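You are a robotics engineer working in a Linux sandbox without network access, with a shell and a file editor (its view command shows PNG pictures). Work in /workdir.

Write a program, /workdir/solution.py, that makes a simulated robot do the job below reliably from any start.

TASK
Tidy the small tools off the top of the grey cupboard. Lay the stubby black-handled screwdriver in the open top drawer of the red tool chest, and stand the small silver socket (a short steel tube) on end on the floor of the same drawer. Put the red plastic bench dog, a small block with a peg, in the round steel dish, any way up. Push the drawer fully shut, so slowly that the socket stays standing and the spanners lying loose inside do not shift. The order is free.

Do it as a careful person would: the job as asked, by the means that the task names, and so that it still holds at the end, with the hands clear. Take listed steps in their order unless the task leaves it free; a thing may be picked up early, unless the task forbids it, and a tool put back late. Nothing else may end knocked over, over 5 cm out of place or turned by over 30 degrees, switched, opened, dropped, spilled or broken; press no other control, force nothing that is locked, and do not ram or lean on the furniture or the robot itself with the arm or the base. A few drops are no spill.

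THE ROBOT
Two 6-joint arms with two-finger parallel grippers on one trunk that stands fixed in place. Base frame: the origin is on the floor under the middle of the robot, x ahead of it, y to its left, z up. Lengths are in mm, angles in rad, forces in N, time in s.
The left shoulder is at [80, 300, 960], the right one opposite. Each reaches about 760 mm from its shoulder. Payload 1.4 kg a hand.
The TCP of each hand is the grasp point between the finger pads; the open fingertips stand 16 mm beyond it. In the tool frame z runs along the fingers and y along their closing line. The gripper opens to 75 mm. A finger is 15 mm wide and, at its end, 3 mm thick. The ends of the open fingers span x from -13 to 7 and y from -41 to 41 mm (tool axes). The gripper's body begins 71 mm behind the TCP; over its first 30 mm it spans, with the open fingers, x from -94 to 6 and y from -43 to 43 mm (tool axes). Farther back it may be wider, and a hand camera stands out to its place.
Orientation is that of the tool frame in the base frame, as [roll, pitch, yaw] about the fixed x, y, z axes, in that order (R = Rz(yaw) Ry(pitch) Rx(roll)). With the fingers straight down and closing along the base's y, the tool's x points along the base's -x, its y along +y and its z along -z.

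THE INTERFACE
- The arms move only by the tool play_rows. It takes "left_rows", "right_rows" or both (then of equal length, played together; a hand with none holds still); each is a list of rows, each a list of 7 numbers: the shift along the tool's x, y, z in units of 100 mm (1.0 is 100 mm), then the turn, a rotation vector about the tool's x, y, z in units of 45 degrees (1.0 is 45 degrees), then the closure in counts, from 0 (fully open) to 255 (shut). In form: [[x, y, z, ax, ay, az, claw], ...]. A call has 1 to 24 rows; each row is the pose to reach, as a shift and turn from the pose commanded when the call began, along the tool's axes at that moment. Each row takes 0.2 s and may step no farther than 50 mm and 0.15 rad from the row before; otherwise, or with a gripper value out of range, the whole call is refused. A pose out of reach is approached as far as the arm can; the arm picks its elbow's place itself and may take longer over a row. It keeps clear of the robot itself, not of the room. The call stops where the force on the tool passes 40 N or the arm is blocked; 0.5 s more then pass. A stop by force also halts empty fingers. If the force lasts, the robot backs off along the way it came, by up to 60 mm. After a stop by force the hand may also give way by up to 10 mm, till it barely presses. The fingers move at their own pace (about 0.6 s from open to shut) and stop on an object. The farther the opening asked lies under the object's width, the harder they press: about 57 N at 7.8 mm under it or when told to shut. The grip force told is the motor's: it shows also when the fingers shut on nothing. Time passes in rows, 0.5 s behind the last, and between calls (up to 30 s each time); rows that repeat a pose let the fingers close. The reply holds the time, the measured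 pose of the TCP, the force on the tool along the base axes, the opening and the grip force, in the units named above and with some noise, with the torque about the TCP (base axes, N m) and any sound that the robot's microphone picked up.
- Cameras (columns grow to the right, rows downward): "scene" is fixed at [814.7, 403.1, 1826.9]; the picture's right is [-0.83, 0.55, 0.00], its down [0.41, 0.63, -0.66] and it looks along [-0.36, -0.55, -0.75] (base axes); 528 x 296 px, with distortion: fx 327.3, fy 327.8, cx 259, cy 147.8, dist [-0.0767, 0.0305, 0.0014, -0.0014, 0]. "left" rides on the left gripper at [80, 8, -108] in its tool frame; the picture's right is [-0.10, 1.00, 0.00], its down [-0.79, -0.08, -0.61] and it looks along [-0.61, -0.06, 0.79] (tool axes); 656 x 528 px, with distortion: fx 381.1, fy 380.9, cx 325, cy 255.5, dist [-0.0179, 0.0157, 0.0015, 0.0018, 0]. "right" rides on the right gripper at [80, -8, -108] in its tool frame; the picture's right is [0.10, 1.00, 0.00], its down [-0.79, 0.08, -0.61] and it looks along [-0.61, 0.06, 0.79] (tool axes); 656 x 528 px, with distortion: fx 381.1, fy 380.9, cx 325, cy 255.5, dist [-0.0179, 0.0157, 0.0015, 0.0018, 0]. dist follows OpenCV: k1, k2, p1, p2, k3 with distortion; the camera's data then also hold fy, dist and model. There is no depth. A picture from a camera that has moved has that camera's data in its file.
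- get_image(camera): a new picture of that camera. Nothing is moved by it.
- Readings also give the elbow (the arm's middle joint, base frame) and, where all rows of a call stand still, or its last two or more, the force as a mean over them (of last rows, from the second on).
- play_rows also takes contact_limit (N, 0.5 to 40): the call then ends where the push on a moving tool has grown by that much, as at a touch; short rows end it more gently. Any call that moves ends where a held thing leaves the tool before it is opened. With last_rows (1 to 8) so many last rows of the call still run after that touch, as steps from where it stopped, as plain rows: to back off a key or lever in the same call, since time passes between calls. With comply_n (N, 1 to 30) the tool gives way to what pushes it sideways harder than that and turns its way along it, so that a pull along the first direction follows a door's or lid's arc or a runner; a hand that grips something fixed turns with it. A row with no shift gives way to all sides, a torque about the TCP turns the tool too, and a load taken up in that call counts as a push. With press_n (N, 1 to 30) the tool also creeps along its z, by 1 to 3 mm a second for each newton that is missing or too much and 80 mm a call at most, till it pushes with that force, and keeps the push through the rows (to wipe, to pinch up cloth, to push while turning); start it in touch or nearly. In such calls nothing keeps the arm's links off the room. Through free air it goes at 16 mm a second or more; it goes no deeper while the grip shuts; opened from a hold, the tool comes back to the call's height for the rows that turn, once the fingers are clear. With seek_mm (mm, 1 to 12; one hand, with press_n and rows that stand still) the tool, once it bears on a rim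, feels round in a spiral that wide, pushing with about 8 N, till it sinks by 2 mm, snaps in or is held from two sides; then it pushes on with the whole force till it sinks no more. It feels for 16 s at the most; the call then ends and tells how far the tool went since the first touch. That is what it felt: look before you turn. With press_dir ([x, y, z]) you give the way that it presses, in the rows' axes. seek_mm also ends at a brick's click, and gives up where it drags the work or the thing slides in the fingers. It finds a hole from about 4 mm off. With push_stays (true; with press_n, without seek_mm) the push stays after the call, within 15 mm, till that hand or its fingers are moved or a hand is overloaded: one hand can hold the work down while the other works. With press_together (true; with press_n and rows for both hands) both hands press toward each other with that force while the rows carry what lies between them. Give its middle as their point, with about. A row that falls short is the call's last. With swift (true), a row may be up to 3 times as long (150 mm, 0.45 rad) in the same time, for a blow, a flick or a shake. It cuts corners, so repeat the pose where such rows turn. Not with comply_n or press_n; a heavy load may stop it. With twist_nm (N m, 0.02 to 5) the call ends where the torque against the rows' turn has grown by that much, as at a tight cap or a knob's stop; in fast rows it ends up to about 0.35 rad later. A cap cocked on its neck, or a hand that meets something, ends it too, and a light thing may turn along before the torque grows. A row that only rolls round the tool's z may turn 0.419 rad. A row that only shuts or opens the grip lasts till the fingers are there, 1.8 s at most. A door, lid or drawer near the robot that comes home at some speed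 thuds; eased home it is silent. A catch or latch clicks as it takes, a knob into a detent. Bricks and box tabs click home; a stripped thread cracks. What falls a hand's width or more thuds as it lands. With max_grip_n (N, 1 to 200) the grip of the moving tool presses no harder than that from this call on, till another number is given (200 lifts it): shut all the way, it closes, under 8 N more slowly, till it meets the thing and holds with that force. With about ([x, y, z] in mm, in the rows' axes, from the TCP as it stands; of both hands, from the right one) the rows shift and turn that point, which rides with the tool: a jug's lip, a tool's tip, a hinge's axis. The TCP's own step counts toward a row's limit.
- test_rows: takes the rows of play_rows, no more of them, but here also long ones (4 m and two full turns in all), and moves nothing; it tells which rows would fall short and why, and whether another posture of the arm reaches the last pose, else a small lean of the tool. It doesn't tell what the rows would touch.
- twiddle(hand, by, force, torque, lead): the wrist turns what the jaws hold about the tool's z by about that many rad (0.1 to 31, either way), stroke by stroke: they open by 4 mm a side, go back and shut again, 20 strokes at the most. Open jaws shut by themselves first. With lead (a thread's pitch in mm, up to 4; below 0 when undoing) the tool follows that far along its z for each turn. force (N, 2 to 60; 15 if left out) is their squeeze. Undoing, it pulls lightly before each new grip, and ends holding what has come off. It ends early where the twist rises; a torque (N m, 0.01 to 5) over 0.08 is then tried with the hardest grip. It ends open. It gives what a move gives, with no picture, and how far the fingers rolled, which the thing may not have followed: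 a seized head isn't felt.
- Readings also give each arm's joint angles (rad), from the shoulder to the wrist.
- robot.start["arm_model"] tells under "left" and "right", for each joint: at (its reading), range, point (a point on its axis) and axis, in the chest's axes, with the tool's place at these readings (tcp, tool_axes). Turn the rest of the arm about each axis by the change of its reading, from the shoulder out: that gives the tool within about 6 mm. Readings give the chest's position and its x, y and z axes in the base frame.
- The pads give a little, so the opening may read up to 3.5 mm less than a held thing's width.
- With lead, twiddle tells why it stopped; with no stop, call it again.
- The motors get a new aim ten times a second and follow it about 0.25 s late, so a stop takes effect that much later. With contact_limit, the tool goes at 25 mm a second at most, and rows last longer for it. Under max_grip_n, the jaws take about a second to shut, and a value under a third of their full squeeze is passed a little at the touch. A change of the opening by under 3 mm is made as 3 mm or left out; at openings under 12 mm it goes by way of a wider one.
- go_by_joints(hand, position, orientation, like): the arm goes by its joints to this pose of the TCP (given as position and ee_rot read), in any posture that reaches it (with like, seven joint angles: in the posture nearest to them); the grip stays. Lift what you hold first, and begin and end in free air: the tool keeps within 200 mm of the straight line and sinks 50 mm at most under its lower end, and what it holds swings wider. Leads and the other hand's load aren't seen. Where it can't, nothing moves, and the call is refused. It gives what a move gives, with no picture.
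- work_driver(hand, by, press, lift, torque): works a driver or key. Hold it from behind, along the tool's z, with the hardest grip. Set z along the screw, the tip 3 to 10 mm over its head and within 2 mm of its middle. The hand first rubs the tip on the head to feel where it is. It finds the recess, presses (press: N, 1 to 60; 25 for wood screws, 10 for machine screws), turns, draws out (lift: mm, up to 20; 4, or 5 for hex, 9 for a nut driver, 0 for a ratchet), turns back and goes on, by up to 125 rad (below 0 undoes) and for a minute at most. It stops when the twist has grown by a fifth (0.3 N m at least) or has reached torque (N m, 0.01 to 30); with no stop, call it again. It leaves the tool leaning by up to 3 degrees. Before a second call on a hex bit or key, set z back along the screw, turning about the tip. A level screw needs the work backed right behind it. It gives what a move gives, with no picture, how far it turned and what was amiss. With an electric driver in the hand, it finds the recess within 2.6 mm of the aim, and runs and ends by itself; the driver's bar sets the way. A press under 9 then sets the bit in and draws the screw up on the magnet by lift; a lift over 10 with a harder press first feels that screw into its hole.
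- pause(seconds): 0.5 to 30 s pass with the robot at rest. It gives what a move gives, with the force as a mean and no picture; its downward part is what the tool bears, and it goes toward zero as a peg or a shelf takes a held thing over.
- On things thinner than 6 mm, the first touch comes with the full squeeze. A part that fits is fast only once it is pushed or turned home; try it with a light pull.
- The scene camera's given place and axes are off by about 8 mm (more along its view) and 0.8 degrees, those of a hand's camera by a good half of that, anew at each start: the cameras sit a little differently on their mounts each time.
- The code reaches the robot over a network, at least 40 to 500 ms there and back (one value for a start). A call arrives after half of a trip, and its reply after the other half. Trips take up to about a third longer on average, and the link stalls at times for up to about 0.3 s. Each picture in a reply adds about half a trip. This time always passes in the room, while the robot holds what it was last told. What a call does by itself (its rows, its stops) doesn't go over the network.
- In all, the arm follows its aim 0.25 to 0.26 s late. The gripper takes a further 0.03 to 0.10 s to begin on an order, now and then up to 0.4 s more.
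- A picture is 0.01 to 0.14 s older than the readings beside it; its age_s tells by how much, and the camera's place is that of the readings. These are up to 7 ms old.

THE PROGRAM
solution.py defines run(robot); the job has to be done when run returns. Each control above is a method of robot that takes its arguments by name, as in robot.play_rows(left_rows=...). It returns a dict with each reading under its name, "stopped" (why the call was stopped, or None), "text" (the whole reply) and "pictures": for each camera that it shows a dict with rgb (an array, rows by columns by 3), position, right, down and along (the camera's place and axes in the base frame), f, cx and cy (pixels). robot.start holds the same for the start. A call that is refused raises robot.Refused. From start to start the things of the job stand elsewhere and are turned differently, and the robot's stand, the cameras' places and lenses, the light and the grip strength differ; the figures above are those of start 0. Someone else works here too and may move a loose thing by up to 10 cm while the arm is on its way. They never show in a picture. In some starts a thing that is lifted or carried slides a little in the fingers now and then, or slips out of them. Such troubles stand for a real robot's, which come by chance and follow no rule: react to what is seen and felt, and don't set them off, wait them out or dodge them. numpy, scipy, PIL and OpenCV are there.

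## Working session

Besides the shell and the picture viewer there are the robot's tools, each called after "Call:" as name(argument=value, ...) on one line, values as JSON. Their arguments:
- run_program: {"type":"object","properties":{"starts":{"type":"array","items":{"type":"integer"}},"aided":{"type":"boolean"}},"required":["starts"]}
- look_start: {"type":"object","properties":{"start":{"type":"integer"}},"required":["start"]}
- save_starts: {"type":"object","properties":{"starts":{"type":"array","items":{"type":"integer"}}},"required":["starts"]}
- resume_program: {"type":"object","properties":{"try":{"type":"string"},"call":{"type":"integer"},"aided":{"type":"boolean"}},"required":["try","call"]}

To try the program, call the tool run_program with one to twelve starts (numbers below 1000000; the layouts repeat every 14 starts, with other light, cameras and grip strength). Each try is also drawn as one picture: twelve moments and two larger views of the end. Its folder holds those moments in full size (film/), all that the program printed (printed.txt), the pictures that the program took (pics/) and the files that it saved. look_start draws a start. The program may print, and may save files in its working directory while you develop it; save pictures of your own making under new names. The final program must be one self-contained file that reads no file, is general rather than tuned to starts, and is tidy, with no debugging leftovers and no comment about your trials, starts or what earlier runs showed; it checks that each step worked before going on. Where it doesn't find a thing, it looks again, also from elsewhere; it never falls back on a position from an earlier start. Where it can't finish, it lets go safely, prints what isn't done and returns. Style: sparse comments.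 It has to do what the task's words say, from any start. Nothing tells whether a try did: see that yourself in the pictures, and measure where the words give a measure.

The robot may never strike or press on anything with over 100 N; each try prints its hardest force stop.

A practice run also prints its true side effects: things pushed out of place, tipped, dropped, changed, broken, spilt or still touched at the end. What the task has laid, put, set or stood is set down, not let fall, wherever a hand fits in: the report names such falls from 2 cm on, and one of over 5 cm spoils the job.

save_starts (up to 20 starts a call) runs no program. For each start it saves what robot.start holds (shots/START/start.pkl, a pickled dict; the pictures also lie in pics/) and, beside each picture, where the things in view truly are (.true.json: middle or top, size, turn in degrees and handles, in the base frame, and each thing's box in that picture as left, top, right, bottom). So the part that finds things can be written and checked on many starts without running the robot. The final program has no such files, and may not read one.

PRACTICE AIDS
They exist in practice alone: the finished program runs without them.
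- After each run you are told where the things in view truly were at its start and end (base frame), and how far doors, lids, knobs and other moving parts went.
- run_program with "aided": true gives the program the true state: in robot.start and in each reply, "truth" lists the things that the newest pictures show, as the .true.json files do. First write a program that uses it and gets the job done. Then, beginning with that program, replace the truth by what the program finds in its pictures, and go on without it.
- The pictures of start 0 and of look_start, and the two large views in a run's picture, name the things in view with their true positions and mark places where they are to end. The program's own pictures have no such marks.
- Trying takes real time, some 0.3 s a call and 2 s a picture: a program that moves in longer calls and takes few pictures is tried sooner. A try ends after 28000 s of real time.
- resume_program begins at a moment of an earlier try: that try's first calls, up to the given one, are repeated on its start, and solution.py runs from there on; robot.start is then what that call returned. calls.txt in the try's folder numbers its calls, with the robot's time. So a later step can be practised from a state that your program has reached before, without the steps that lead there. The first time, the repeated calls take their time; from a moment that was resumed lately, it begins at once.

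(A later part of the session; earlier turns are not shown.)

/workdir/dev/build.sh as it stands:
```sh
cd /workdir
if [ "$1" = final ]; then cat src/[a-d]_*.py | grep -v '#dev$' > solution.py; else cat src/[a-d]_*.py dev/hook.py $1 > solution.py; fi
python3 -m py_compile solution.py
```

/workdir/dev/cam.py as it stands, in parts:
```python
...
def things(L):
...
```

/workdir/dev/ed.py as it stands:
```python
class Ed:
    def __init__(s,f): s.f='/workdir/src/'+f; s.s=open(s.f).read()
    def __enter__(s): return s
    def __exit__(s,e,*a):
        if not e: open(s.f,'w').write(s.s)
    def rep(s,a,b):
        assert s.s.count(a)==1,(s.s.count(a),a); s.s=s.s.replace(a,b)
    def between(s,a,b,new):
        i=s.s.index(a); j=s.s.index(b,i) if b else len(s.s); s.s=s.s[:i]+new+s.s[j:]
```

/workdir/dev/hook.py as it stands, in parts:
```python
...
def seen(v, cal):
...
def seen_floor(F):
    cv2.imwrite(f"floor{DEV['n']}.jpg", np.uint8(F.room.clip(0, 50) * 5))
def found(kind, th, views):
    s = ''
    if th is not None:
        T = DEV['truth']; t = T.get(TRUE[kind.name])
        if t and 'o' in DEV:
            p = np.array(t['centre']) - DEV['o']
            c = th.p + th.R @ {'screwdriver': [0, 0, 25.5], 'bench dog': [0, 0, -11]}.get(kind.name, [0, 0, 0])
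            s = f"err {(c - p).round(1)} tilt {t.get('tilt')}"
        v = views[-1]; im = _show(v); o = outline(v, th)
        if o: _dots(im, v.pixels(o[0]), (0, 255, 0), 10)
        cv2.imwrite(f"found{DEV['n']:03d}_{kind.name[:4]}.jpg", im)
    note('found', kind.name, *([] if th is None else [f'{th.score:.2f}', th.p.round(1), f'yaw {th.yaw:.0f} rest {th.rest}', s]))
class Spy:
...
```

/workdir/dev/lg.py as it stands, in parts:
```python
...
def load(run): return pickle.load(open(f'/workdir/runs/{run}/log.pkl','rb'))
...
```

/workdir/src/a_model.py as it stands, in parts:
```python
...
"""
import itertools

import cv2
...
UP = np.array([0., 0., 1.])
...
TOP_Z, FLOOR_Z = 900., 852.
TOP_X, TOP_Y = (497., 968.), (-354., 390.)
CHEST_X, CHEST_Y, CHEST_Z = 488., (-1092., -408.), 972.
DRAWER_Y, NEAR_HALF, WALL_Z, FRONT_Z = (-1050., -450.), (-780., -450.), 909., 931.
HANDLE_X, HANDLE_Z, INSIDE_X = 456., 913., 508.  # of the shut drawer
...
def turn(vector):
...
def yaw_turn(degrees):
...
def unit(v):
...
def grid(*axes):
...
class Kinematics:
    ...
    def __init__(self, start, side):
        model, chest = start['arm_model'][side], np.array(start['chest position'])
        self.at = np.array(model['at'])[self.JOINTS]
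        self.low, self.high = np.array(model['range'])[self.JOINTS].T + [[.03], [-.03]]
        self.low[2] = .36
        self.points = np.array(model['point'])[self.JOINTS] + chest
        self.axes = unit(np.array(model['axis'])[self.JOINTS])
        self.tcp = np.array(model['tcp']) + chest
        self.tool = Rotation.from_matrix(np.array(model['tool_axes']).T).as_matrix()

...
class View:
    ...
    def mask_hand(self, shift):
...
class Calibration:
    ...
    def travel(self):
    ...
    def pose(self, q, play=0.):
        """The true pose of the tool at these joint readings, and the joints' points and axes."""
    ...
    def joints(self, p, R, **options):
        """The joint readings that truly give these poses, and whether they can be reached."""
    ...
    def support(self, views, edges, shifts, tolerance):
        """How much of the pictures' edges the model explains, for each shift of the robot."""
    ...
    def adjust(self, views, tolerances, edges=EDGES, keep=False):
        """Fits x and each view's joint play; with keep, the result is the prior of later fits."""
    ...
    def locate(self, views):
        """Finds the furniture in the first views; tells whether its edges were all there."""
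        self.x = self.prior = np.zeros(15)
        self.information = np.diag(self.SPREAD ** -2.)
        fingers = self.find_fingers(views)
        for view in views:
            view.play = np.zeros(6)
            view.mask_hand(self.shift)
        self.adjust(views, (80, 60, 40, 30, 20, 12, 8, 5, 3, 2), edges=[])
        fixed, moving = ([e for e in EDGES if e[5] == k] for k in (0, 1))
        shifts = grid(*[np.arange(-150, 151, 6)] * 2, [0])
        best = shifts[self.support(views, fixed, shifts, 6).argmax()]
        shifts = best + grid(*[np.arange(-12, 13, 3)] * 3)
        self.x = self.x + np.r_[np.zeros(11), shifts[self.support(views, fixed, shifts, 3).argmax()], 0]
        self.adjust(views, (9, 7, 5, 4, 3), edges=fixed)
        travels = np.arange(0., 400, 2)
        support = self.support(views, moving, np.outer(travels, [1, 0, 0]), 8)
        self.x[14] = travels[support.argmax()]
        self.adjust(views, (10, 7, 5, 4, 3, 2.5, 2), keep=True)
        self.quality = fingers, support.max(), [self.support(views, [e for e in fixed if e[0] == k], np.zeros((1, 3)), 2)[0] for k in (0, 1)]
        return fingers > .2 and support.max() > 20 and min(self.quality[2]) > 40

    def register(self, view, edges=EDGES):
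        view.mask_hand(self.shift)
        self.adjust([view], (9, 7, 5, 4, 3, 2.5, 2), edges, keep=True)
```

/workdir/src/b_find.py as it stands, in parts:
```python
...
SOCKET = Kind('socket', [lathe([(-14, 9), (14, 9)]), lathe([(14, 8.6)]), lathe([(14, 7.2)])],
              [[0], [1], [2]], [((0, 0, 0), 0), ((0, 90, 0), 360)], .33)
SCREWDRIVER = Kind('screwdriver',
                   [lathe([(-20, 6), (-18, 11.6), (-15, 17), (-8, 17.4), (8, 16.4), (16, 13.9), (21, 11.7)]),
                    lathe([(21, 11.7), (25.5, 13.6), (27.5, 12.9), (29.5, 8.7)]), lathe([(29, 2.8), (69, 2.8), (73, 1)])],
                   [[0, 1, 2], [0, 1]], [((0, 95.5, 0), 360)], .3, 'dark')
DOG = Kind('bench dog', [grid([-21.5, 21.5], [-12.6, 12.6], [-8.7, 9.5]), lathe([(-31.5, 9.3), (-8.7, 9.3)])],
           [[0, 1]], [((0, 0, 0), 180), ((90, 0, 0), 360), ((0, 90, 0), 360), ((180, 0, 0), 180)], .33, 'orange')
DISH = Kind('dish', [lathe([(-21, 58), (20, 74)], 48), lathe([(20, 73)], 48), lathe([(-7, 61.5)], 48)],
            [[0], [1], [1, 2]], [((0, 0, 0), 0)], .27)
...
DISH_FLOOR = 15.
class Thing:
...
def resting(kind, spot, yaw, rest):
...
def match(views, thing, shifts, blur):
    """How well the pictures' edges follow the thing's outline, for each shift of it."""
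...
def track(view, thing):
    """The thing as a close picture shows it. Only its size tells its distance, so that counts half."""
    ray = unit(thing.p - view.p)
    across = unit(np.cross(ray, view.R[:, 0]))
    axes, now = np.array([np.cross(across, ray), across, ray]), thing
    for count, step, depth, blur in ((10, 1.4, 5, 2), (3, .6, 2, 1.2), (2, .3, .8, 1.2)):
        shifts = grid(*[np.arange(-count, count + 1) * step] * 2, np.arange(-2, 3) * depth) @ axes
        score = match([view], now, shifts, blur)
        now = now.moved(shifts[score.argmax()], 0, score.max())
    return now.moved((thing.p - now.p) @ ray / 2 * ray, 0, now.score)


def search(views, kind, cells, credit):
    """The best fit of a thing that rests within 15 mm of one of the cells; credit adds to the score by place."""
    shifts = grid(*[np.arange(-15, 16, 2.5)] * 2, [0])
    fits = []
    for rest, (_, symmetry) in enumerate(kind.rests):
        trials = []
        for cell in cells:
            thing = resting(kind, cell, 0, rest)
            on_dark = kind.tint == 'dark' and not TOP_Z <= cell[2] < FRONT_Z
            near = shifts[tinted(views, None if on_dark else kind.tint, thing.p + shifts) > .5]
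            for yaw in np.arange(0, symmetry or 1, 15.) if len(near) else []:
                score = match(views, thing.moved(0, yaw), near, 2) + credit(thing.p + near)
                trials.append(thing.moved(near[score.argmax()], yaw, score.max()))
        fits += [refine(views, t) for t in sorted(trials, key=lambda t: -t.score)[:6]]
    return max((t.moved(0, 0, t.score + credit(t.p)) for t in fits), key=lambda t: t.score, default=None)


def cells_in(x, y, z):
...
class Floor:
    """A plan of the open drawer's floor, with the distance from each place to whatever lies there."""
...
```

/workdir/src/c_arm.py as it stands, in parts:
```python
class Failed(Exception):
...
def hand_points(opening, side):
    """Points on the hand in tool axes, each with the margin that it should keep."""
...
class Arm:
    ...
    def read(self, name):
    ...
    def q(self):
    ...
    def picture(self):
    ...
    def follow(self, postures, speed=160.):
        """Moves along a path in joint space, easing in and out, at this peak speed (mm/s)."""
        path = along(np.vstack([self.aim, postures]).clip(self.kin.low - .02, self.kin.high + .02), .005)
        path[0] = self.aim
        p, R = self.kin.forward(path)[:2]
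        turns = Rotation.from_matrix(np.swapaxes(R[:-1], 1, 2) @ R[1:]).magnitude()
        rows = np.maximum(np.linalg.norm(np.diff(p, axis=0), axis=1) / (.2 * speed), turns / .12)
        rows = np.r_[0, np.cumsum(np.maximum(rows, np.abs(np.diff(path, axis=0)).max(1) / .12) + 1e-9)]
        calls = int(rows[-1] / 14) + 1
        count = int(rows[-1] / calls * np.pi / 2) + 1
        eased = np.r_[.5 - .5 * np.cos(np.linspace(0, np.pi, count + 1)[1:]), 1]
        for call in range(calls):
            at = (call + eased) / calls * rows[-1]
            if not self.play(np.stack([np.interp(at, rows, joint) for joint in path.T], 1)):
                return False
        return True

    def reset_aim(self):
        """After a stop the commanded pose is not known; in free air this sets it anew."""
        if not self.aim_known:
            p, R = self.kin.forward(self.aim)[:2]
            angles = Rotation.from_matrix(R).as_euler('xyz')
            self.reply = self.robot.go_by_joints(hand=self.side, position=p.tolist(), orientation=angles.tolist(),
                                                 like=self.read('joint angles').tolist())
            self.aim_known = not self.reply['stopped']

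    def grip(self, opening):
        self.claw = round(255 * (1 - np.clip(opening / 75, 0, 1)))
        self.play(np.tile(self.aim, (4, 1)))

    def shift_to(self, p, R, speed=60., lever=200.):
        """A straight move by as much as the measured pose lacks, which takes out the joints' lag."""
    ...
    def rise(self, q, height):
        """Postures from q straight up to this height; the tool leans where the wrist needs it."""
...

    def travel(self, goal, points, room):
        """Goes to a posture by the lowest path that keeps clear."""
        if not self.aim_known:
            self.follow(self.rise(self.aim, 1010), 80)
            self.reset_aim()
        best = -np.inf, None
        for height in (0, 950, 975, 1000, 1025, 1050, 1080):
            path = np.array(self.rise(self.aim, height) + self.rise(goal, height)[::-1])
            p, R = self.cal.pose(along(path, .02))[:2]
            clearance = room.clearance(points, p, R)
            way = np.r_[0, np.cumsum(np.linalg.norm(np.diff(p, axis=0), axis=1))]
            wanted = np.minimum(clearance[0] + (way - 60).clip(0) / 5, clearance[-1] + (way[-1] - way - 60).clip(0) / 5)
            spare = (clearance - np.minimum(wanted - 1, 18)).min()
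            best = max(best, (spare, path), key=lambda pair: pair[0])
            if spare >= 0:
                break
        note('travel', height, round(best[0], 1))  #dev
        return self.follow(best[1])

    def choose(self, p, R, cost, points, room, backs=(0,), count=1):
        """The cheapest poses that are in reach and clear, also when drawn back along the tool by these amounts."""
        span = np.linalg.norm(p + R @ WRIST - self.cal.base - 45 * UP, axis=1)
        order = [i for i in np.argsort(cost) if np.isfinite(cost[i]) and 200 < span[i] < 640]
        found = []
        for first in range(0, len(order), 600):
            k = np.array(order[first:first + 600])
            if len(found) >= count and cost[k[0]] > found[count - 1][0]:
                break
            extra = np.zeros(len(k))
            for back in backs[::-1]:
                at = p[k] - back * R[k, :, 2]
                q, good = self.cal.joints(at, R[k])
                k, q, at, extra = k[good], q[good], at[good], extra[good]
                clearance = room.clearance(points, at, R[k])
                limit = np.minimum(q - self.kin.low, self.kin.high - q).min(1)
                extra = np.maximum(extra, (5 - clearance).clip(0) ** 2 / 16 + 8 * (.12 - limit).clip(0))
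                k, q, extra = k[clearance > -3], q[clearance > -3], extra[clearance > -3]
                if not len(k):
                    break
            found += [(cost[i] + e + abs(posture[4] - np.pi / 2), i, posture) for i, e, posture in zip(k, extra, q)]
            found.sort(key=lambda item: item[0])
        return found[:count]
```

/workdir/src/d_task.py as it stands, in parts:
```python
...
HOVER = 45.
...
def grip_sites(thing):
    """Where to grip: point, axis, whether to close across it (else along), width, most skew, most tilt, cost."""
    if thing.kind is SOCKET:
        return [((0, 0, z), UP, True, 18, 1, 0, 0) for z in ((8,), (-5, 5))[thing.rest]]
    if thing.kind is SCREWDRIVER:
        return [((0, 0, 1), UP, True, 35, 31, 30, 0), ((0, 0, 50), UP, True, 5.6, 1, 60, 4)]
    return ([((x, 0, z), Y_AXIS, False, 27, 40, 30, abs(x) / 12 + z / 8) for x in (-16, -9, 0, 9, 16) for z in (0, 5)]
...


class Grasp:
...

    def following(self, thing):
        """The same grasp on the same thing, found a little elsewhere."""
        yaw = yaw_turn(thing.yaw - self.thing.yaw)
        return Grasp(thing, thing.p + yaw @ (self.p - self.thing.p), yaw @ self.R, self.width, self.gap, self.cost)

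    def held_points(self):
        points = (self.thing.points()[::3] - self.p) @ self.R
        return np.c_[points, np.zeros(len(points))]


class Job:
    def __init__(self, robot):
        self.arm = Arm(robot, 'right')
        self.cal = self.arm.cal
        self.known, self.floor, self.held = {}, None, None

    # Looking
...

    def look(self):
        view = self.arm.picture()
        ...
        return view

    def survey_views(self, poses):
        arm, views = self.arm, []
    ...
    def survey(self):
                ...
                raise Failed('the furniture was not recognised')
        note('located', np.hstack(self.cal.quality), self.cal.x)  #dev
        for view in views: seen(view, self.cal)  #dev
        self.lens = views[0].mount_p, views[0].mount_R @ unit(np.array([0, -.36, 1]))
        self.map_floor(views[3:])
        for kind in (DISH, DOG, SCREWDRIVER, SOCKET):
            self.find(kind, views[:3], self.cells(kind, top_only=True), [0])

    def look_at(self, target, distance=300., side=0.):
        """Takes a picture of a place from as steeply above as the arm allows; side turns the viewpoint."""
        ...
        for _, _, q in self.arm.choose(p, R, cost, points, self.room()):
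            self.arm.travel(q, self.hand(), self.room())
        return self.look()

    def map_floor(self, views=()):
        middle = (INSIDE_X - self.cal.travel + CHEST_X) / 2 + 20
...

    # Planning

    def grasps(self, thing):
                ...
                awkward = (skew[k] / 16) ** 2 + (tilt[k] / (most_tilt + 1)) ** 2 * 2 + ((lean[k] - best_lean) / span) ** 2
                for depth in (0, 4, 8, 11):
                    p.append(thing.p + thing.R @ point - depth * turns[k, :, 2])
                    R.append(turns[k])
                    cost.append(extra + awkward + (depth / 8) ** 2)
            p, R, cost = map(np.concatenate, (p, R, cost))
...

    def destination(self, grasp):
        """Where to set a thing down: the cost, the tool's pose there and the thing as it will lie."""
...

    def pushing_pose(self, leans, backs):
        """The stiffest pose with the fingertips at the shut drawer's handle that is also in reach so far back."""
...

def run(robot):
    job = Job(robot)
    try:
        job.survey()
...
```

View /tmp/m.png

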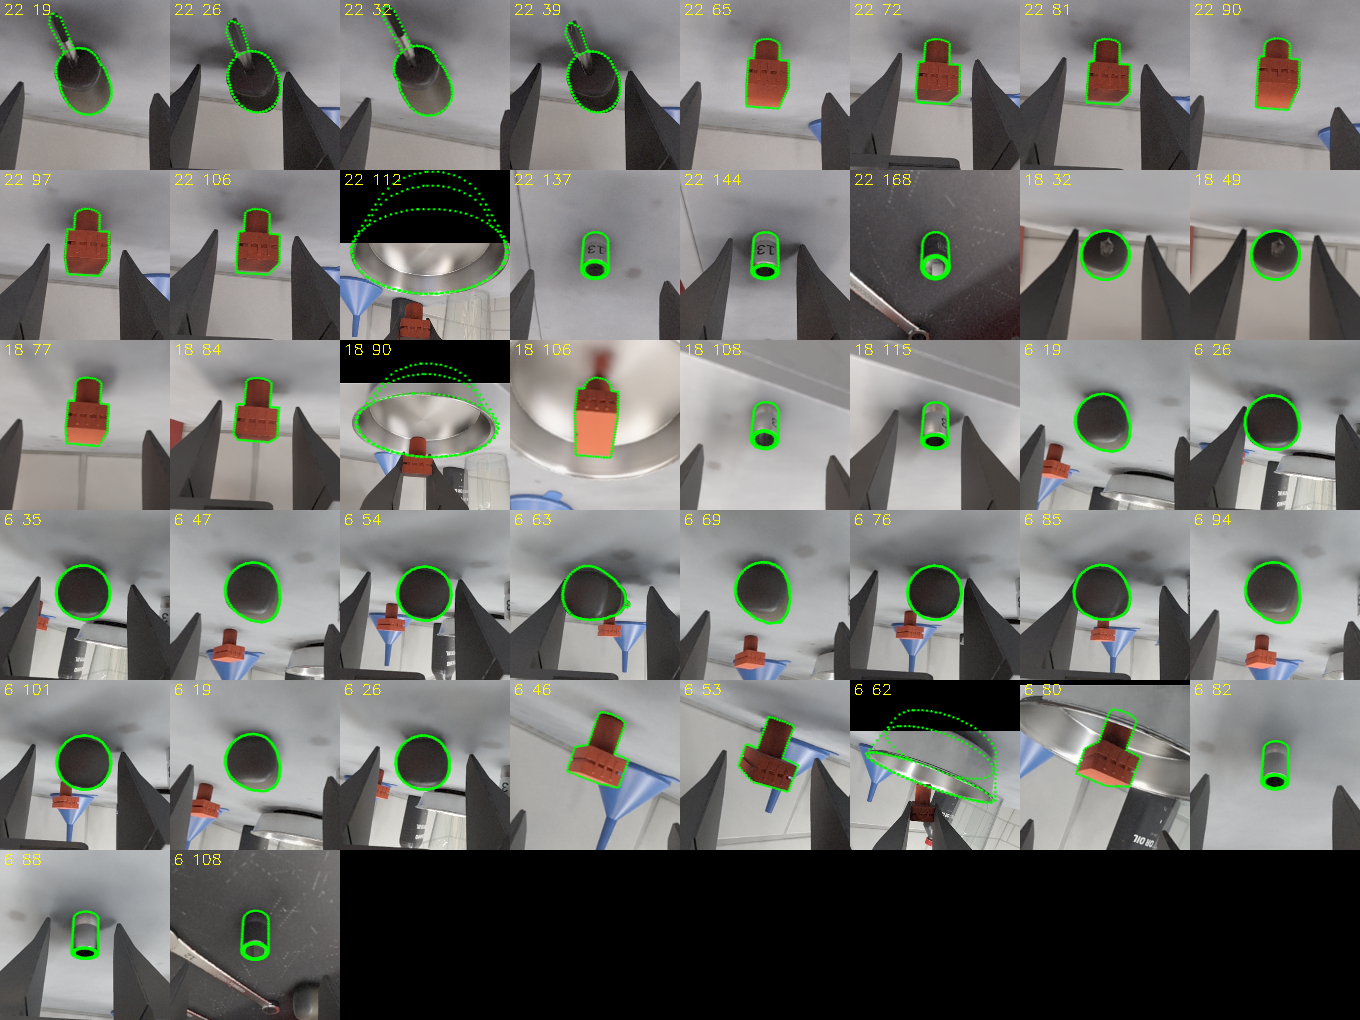

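```bash
cd /workdir && grep -h "gripped\|arrived\|handle" runs/01[05]*/notes.txt | cut -d']' -f2 | tr '\n' ';'; python3 - <<'E'
import sys; sys.path.insert(0,'dev')
from ed import Ed
with Ed('a_model.py') as e:
    e.rep("self.low[2] = .36","self.low[2] = .46  # the elbow is straight at .24")
    e.between("        self.quality = fingers","    def register",'''        least = min(self.support(views, [e for e in fixed if e[0] == k], np.zeros((1, 3)), 2)[0] for k in (0, 1))
        note('located', fingers, support.max(), least, self.x)  #dev
        return fingers > .2 and support.max() > 20 and least > 40

''')
    e.between("    def register",None,'''    def register(self, view, refit):
        """Gives a view its pose. After a refit, x also holds that view's play, for the short moves that follow."""
        view.mask_hand(self.shift)
        self.place(view)
        if refit:
            self.adjust([view], (9, 7, 5, 4, 3, 2.5, 2), keep=True)
            self.x = self.x + np.r_[view.play, np.zeros(9)]
''')
with Ed('b_find.py') as e:
    e.rep("""        score = match([view], now, shifts, blur)
""","""        score = match([view], now, shifts, blur) - ((now.p + shifts - thing.p) @ ray / 45) ** 2
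""")
    e.rep("def search(views, kind, cells, credit):","def search(views, kind, cells, credit, rests):")
    e.rep("enumerate(kind.rests):\n        trials","enumerate(kind.rests[:rests]):\n        trials")
with Ed('c_arm.py') as e:
    e.rep("clip(self.kin.low - .02, self.kin.high + .02)","clip(self.kin.low - [.02, .02, .08, .02, .02, .02], self.kin.high + .02)")
    e.between("            self.reply = self.robot.go_by_joints","    def grip",'''            with contextlib.suppress(self.robot.Refused):
                self.reply = self.robot.go_by_joints(hand=self.side, position=p.tolist(), orientation=angles.tolist(),
                                                     like=self.read('joint angles').tolist())
                self.aim_known = not self.reply['stopped']

''')
    e.rep("def travel(self, goal, points, room):","def travel(self, goal, points, room, lowest=0):")
    e.rep("for height in (0, 950, 975, 1000, 1025, 1050, 1080):","for height in sorted({max(z, lowest) for z in (0, 950, 975, 1000, 1025, 1050, 1080)}):")
    e.rep("""                extra = np.maximum(extra, (5 - clearance).clip(0) ** 2 / 16 + 8 * (.12 - limit).clip(0))
""","""                strain = 8 * (.12 - limit).clip(0) + 3 * (.8 - q[:, 2]).clip(0)
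                extra = np.maximum(extra, (5 - clearance).clip(0) ** 2 / 16 + strain)
""")
with Ed('a_model.py') as e: e.rep("import itertools\n","import contextlib\nimport itertools\n")
with Ed('d_task.py') as e:
    e.rep("""        return [((0, 0, z), UP, True, 18, 1, 0, 0) for z in ((8,), (-5, 5))[thing.rest]]
""","""        sides = [((0, 0, z), UP, True, 18, 1, 0, 0) for z in ((8,), (-5, 5))[thing.rest]]
        return sides + [((0, 0, 0), UP, False, 28, 1, 0, 3)] * thing.rest
""")
    e.rep("((0, 0, 1), UP, True, 35, 31, 30, 0)","((0, 0, -3), UP, True, 34.3, 31, 30, 0)")
    e.between("    def following(self","    def held_points",'''    def following(self, thing):
        """The same grasp on the same thing, found a little elsewhere."""
        return Grasp(thing, self.p + thing.p - self.thing.p, self.R, self.width, self.gap, self.cost)

''')
    e.between("    def look(self):","    def survey_views",'''    def look(self, refit=True):
        view = self.arm.picture()
        self.cal.register(view, refit)
        seen(view, self.cal)  #dev
        return view

''')
    e.rep("        note('located', np.hstack(self.cal.quality), self.cal.x)  #dev\n","")
    e.rep("""            self.find(kind, views[:3], self.cells(kind, top_only=True), [0])
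""","""            self.find(kind, views[:3], self.cells(kind, top_only=True), rests=1)
""")
    e.rep("self.arm.travel(q, self.hand(), self.room())\n        return self.look()","self.arm.travel(q, self.hand(), self.room(), 1000)\n        return self.look()")
    e.between("    def map_floor","    # Planning",'''    def drawer_spot(self, inward):
        return np.array([(INSIDE_X - self.cal.travel + CHEST_X) / 2 + 20, DRAWER_Y[1] - inward, FLOOR_Z])

    def cells(self, kind, top_only=False):
        """Points on everything that a thing may rest on."""
        cells = cells_in((TOP_X[0], 900), (TOP_Y[0], 280), TOP_Z)
        if kind is not DISH and DISH in self.known:
            dish = self.known[DISH].p * [1, 1, 0]
            cells = cells[np.linalg.norm((cells - dish)[:, :2], axis=1) > 62]
            if not top_only:
                cells = np.r_[cells, cells_in((-55, 55), (-55, 55), TOP_Z + DISH_FLOOR) + dish]
        if kind is DISH or top_only:
            return cells
        return np.r_[cells, cells_in((INSIDE_X - self.cal.travel, CHEST_X + 20), NEAR_HALF, FLOOR_Z),
                     cells_in((CHEST_X, 700), (-700, CHEST_Y[1]), CHEST_Z)]

    def cells_near(self, kind, p, radius):
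        cells = self.cells(kind)
        return cells[np.linalg.norm((cells - p)[:, :2], axis=1) < radius + 22]

    def credit(self, kind, places):
        """What a fit's score is corrected by in the drawer, where black shows faintly and spanners mimic things."""
        on_mat = np.where(self.floor.room_at(places) > 7, .13 * (kind is SCREWDRIVER), -.08)
        return np.where(places[..., 2] < TOP_Z, on_mat, 0)

    def find(self, kind, views, cells, rests=None, margin=0.):
        for other in self.known.values():
            if other.kind not in (kind, DISH):
                cells = cells[np.linalg.norm((cells - other.p)[:, :2], axis=1) > 15]
        thing = search(views, kind, cells, lambda places: self.credit(kind, places), rests)
        found(kind, thing, views)  #dev
        if thing and thing.score > kind.enough + margin:
            self.known[kind] = thing
            return thing

    def hunt(self, kind, near=None):
        """Looks for a thing from above, first where it was and then everywhere."""
        views = []
        for distance, side in ((260, 0), (330, 30)) if near is not None else ():
            views.append(self.look_at(near, distance, side))
            thing = (self.find(kind, views, self.cells_near(kind, near, 20), margin=.12)
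                     or self.find(kind, views, self.cells_near(kind, near, 130), margin=.05 * (len(views) == 1)))
            if thing:
                return thing
        places = [*grid([600], [-270, -120, 30, 170], [TOP_Z]), *grid([770], [-250, -50], [TOP_Z])]
        if kind is not DISH:
            places += [self.drawer_spot(70), self.drawer_spot(210), np.array([570, -520, CHEST_Z])]
        for place in sorted(places, key=lambda p: np.linalg.norm(p - (self.arm.pose()[0] if near is None else near))):
            views = [self.look_at(place, 320, side) for side in (-15, 15)]
            if self.find(kind, views, self.cells_near(kind, place, 140)):
                return self.known[kind]
        self.known.pop(kind, None)
        raise Failed(f'the {kind.name} was not found')

''')
    e.rep("        self.map_floor(views[3:])\n","""        self.floor = Floor(views[3:] + [self.look_at(self.drawer_spot(y), 330) for y in (170, 60)], self.cal.travel)
        seen_floor(self.floor)  #dev
""")
    e.rep("for depth in (0, 4, 8, 11):","for depth in (0, 2, 5, 8, 11):")
    e.rep("cost.append(extra + awkward + (depth / 8) ** 2)","cost.append(extra + awkward + (depth / 5) ** 2)")
    e.between("    def destination","    def pushing_pose",'''    def destination(self, grasp, final):
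        """The cost of setting a thing down, the tool's pose there and the thing as it will lie.

        If not final, the place is one on the cupboard from which it can be gripped better."""
        thing, kind = grasp.thing, grasp.thing.kind
        rest, tips = thing.rest, {0: 0}
        if not final:
            spots = grid(range(550, 650, 16), range(-270, 0, 18), [TOP_Z])
        elif kind is DOG:
            spots = grid(*[range(-32, 33, 8)] * 2, [0]) + np.r_[self.known[DISH].p[:2], TOP_Z + DISH_FLOOR]
            tips = {0: 0, -12: .5, 12: .5, -24: 1.5, 24: 1.5}
        else:
            xs = np.arange(INSIDE_X - self.cal.travel + 30, CHEST_X - 20, 12)
            spots = grid(xs, np.arange(*NEAR_HALF, 12), [FLOOR_Z])
            if thing.rest:
                rest, tips = 0, {sign * (90 - less): less / 4 for sign in (-1, 1) for less in (0, 6, 12)}
        i, j = grid(range(len(spots)), range(36)).astype(int).T
        others = [cKDTree(other.points()) for other in self.known.values()
                  if other.kind is not kind and not (final and other.kind is DISH)]
        outward, heading = (spots - self.cal.base)[i, :2], np.radians(thing.yaw + 10. * j)
        if final:
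            wish = np.sin(heading) ** 2 / 2 * (kind is SCREWDRIVER)  # then it cannot roll as the drawer moves
        else:
            wish = np.linalg.norm(outward, axis=1) / 30 + 8 * np.sin(heading - np.arctan2(*outward.T[::-1])) ** 2
        p, R, cost = [], [], []
        for tip, extra in tips.items():
            turns = yaw_turn(np.arange(36) * 10.) @ turn(np.radians(tip) * unit(grasp.R[:, 1] * [1, 1, 0]))
            shape = (thing.points() - thing.p) @ np.swapaxes(turns, 1, 2)
            footprint = shape[j, ::5] + spots[i, None] - shape[..., 2].min() * UP
            if not final:
                room = footprint[..., 0].min(1) - TOP_X[0]
            elif kind is DOG:
                room = 61 - np.linalg.norm(footprint[..., :2] - self.known[DISH].p[:2], axis=2).max(1)
            else:
                room = np.minimum(self.floor.room_at(footprint), CHEST_X - footprint[..., 0]).min(1)
            for tree in others:
                k = room > 5
                room[k] = np.minimum(room[k], .6 * tree.query(footprint[k], distance_upper_bound=70)[0].min(1) - 4)
            upright = abs((turns[0] @ thing.R)[2, 2]) > .9 or rest == thing.rest
            cost.append(np.where((room > 5) & upright, ((36 - room).clip(0) / 12) ** 2 + extra + wish, np.inf))
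            p.append(spots[i] + (turns @ (grasp.p - thing.p))[j] - shape[..., 2].min() * UP)
            R.append((turns @ grasp.R)[j])
        p, R, cost = map(np.concatenate, (p, R, cost))
        hand = hand_points(grasp.width + 14, self.arm.side)
        for total, k, _ in self.arm.choose(p, R, cost, hand, self.room(kind), (0, 20)):
            spot, yaw = spots[i[k % len(i)]], thing.yaw + 10. * j[k % len(i)]
            note('destination', final, round(total, 2), spot, round(yaw), list(tips)[k // len(i)], R[k][2])  #dev
            return total, p[k], R[k], resting(kind, spot, yaw, rest)
        return np.inf, None, None, None

    def plan(self, thing):
        """The best grasp from which the thing can be set down in its place, or else nearer to the robot."""
        grasps = self.grasps(thing)
        for final in (True, False):
            tried, best = [], (np.inf, None)
            for grasp in grasps:
                if len(tried) == 8 or grasp.cost + 1 > best[0] or (best[1] and not final):
                    break
                manner = np.r_[grasp.R[2], grasp.width]
                if all(np.linalg.norm(manner - other) > .1 for other in tried):
                    best = min(best, (grasp.cost + self.destination(grasp, final)[0], grasp), key=lambda pair: pair[0])
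                    tried.append(manner)
            if best[1]:
                grasp = best[1]; note('grasp', thing.kind.name, final, round(grasp.cost, 2), grasp.width, grasp.gap, grasp.R[2], (thing.p - grasp.p) @ grasp.R, 'skew', round(float(np.degrees(np.arcsin(grasp.R[:, 1] @ thing.R[:, 2])))))  #dev
                return best[1]
        raise Failed(f'the {thing.kind.name} is out of reach')

    # Handling

    def sight(self, thing, refit=True, margin=0.):
        """The thing as a new picture shows it, if it is still about there."""
        view = self.look(refit)
        now = track(view, thing)
        found(thing.kind, now, [view], 'track')  #dev
        if now.score + self.credit(thing.kind, thing.p) > thing.kind.enough + margin:
            return now

    def close_in(self, grasp):
        """Brings the fingers round the thing by sight; returns the grasp once they are there."""
        arm, thing = self.arm, grasp.thing
        allowed = np.array([3.5, 2 if thing.kind is SOCKET else 3.5, 3.5])
        for step, back in enumerate((36, 20, 8, 0, 0, 0, 12, 0, 0)):
            if not arm.shift_to(grasp.p - back * grasp.R[:, 2], grasp.R, 50):
                return None
            grasp = grasp.following(self.sight(thing, refit=False) or grasp.thing)
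            miss = (grasp.p - arm.pose()[0]) @ grasp.R + [0, 0, 1]
            note('miss', back, miss - [0, 0, 1])  #dev
            if not back and (np.abs(miss) < allowed * (1 + step // 4 * .35)).all():
                return grasp

    def pick(self, thing):
        """Grips and lifts a thing; tells whether it is held."""
        arm, grasp = self.arm, self.plan(thing)
        arm.travel(self.cal.joints(grasp.p - HOVER * grasp.R[:, 2], grasp.R)[0], self.hand(), self.room())
        now = self.sight(thing, margin=.08)
        if not now:
            return False
        arm.grip(grasp.gap)
        grasp = self.close_in(grasp.following(now))
        if grasp:
            p, R = arm.pose()
            arm.grip(0)
            self.held = Grasp(grasp.thing, p, R, grasp.width, grasp.gap, 0)
            note('gripped', arm.opening)  #dev
            if self.holding():
                del self.known[thing.kind]
                arm.follow(arm.rise(arm.aim, p[2] + 36), 60)
                note('lifted', arm.opening, arm.pose()[0] - p)  #dev
                if self.holding():
                    return True
        self.let_go()
        return False

    def holding(self):
        width = self.held.width
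        return .6 * width - 2.5 < self.arm.opening < width + 20

    def let_go(self):
        arm = self.arm
        arm.grip(arm.opening + 16)
        self.held = None
        p, R = arm.pose()
        arm.shift_to(p - 22 * R[:, 2], R, 40, lever=100.)
        arm.follow(arm.rise(arm.aim, p[2] + 70), 80)
        arm.grip(75)

    def carry(self, p, R):
        arm = self.arm
        for _ in range(2):
            if arm.travel(arm.rise(self.cal.joints(p, R)[0], p[2] + 35)[-1], self.hand(), self.room()) or not self.holding():
                break
        note('arrived', arm.opening)  #dev
        return self.holding()

    def set_down(self, p, R):
        """Lowers the held thing until the hand stops sinking, and lets go; tells whether it was still held."""
        arm = self.arm
        arm.shift_to(p + 18 * UP, R)
        arm.shift_to(p + 8 * UP, R, 40)
        stalled, aims = 0, []
        while self.holding() and stalled < 4 and arm.pose()[0][2] > p[2] - 16 and len(aims) < 20:
            now, turned = arm.pose()
            aims.append(arm.aim)
            if not arm.shift_to(now - 3 * UP, turned, 20):
                break
            sunk = now[2] - arm.pose()[0][2]
            stalled = stalled + 3 - sunk if sunk < 1.5 else 0
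            note('down', (arm.pose()[0] - p).round(1), arm.read('force'))  #dev
        if stalled >= 4:
            arm.follow([aims[-2]], 20)
        arm.picture()  #dev
        held = self.holding()
        self.let_go()
        return held

    def place(self, final):
        """Carries the held thing off and sets it down; returns it, or None if it was lost on the way."""
        grasp, sure = self.held, False
        for _ in range(4):
            _, p, R, thing = self.destination(grasp, final)
            if not thing and final:
                final = False
                continue
            if not thing:
                p, R, thing = grasp.p, grasp.R, grasp.thing
            if not self.carry(p, R):
                self.let_go()
                return None
            if final and thing.kind is DOG and not sure:
                dish = self.known[DISH]
                now = self.sight(dish)
                if not now or np.linalg.norm((now.p - dish.p)[:2]) > 12:
                    sure = np.linalg.norm((self.hunt(DISH, dish.p).p - dish.p)[:2]) < 15
                    continue
            else:
                self.look()
            return thing if self.set_down(p, R) else None
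        raise Failed('the dish does not stay in its place')

    def is_done(self, thing):
        if thing.kind is DOG:
            return thing.ground == TOP_Z + DISH_FLOOR and np.linalg.norm((thing.p - self.known[DISH].p)[:2]) < 58
        return thing.ground == FLOOR_Z and thing.rest == 0

    def tidy(self, kind):
        """Brings a thing to its place, until it has been both set down and seen there."""
        if kind is DOG:
            self.hunt(DISH, self.known[DISH].p if DISH in self.known else None)
        near, regrips = self.known[kind].p if kind in self.known else None, 0
        for _ in range(8):
            thing = self.hunt(kind, near)
            if kind in self.laid and self.is_done(thing):
                return
            near = thing.p
            if self.pick(thing):
                self.laid.discard(kind)
                askew = self.arm.opening > self.held.width + 2 and regrips < 2
                regrips += askew
                thing = self.place(final=not askew)
                if thing:
                    self.known[kind] = thing
                    self.laid.add(kind)
                near = thing.p if thing else np.r_[self.arm.pose()[0][:2], TOP_Z]
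        raise Failed(f'the {kind.name} did not get to its place')

''')
    e.rep("        self.known, self.floor, self.held = {}, None, None\n","        self.known, self.laid, self.floor, self.held = {}, set(), None, None\n")
    e.between("\n\ndef run(robot):",None,'''
    def attempt(self, step, *arguments):
        """Runs a step. If it fails, what is held is put back, and the reason is returned."""
        try:
            step(*arguments)
        except (Failed, self.arm.robot.Refused) as reason:
            note('FAILED', reason)  #dev
            with contextlib.suppress(self.arm.robot.Refused):
                held = self.held
                if held and self.carry(held.p, held.R) and self.set_down(held.p, held.R):
                    self.known[held.thing.kind] = held.thing
                elif self.held:
                    self.let_go()
            return reason


def run(robot):
    job = Job(robot)
    reason = job.attempt(job.survey)
    if reason:
        print('Nothing is done:', reason)
        return
    undone = dict.fromkeys([SCREWDRIVER, DOG, SOCKET])
    for _ in range(2):
        undone = {kind: reason for kind in undone if (reason := job.attempt(job.tidy, kind))}
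    for reason in filter(None, [*undone.values(), job.attempt(job.shut_drawer)]):
        print('Not done:', reason)
''')
s=open('dev/hook.py').read()
s=s.replace("def found(kind, th, views):","def found(kind, th, views, word='found'):").replace("note('found', kind.name,","note(word, kind.name,")
open('dev/hook.py','w').write(s)
E
sh dev/build.sh dev/thenreopen.py && cat > dev/t10.py <<'E'
import sys,time,glob,pickle
sys.path.insert(0,'/workdir/dev'); import cam as _cam
exec(open('/workdir/solution.py').read())
def note(*a):
    if a[0]!='destination': print(*a)
L=_cam.load('006_start15')
class Rb: start=L[0]
job=Job(Rb); job.cal.x[14]=250
class Fl:
    points=np.zeros((0,3))
    def room_at(s,p): return np.minimum(np.minimum(p[...,0]-258,-450-p[...,1]),p[...,1]+686).clip(0)
job.floor=Fl(); job.known[DISH]=Thing(DISH,np.array([610,60,921.]))
T=lambda k,x,y,yaw,rest=0: resting(k,np.array([x,y,900.]),yaw,rest)
for th in (T(SOCKET,540,-200,0),T(SOCKET,560,-200,10,1),T(SOCKET,560,-200,100,1),T(SOCKET,640,-200,55,1),T(SOCKET,680,-200,100,1),T(SCREWDRIVER,650,-200,100),T(SCREWDRIVER,720,-200,100),T(SCREWDRIVER,720,-200,55),T(SCREWDRIVER,650,-200,10),T(DOG,756,-67,-156),T(DOG,704,-25,30,1),T(DOG,660,-105,30,1),T(DOG,660,-105,100,2)):
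    t=time.time(); print(th.kind.name,th.p,th.yaw,th.rest,end=' -> ')
    try: job.plan(th)
    except Failed as e: print(e)
E
time python3 dev/t10.py
```

```text
 gripped 34.0; arrived 33.4; gripped 26.9; arrived 26.9; gripped 17.2; arrived 17.2; gripped 0.0; gripped 5.1; arrived 5.1; gripped 27.1; arrived 27.1; gripped 18.3; arrived 18.3; handle 26.4; gripped 38.5; arrived 33.8; gripped 27.0; arrived 27.0; arrived 27.0; gripped 18.2; arrived 18.2; handle 27.3; gripped 34.6; gripped 37.2; arrived 0.0;socket [ 540. -200.  914.] 0 0 -> grasp socket True 0.12 18 48 [-0.31  0.   -0.95] [2.47 0.   7.61] skew 0
socket [ 560. -200.  909.] 10 1 -> grasp socket True 6.52 18 48 [-0.87  0.   -0.5 ] [2.5  0.   3.67] skew 0
socket [ 560. -200.  909.] 100 1 -> grasp socket False 8.84 28 58 [-0.81  0.   -0.59] [ 0. -0.  8.] skew 90
socket [ 640. -200.  909.] 55 1 -> grasp socket True 6.54 18 48 [-0.78  0.   -0.63] [3.15 0.   4.11] skew 0
socket [ 680. -200.  909.] 100 1 -> grasp socket False 8.89 28 58 [-0.78  0.   -0.63] [-0. -0.  8.] skew 90
screwdriver [ 650.   -200.    917.09] 100 0 -> grasp screwdriver True 8.46 34.3 64.3 [-0.8   0.13 -0.58] [1.91 1.44 3.19] skew 29
screwdriver [ 720.   -200.    917.09] 100 0 -> grasp screwdriver True 13.35 5.6 19.6 [-0.11 -0.71 -0.7 ] [48.63 -3.39 -0.13] skew 4
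screwdriver [ 720.   -200.    917.09] 55 0 -> grasp screwdriver True 6.23 34.3 64.3 [-0.81  0.   -0.59] [-1.29  1.49  4.26] skew 30
screwdriver [ 650.   -200.    917.09] 10 0 -> grasp screwdriver True 1.66 34.3 64.3 [-0.63  0.   -0.78] [-2.14  0.    4.1 ] skew 0
bench dog [756.  -67.  931.5] -156 0 -> grasp bench dog True 10.75 27 57 [-0.89  0.   -0.45] [-2.81  0.   24.53] skew 0
bench dog [704.  -25.  912.6] 30 1 -> the bench dog is out of reach
bench dog [ 660.  -105.   912.6] 30 1 -> grasp bench dog True 6.35 41 71 [-0.71  0.   -0.71] [  0. -11.   5.] skew -90
bench dog [ 660.  -105.   921.5] 100 2 -> grasp bench dog True 3.24 41 71 [-0.71  0.   -0.71] [-0. 11.  0.] skew 90
real	2m25.402s
user	2m21.326s
sys	0m1.398s
```

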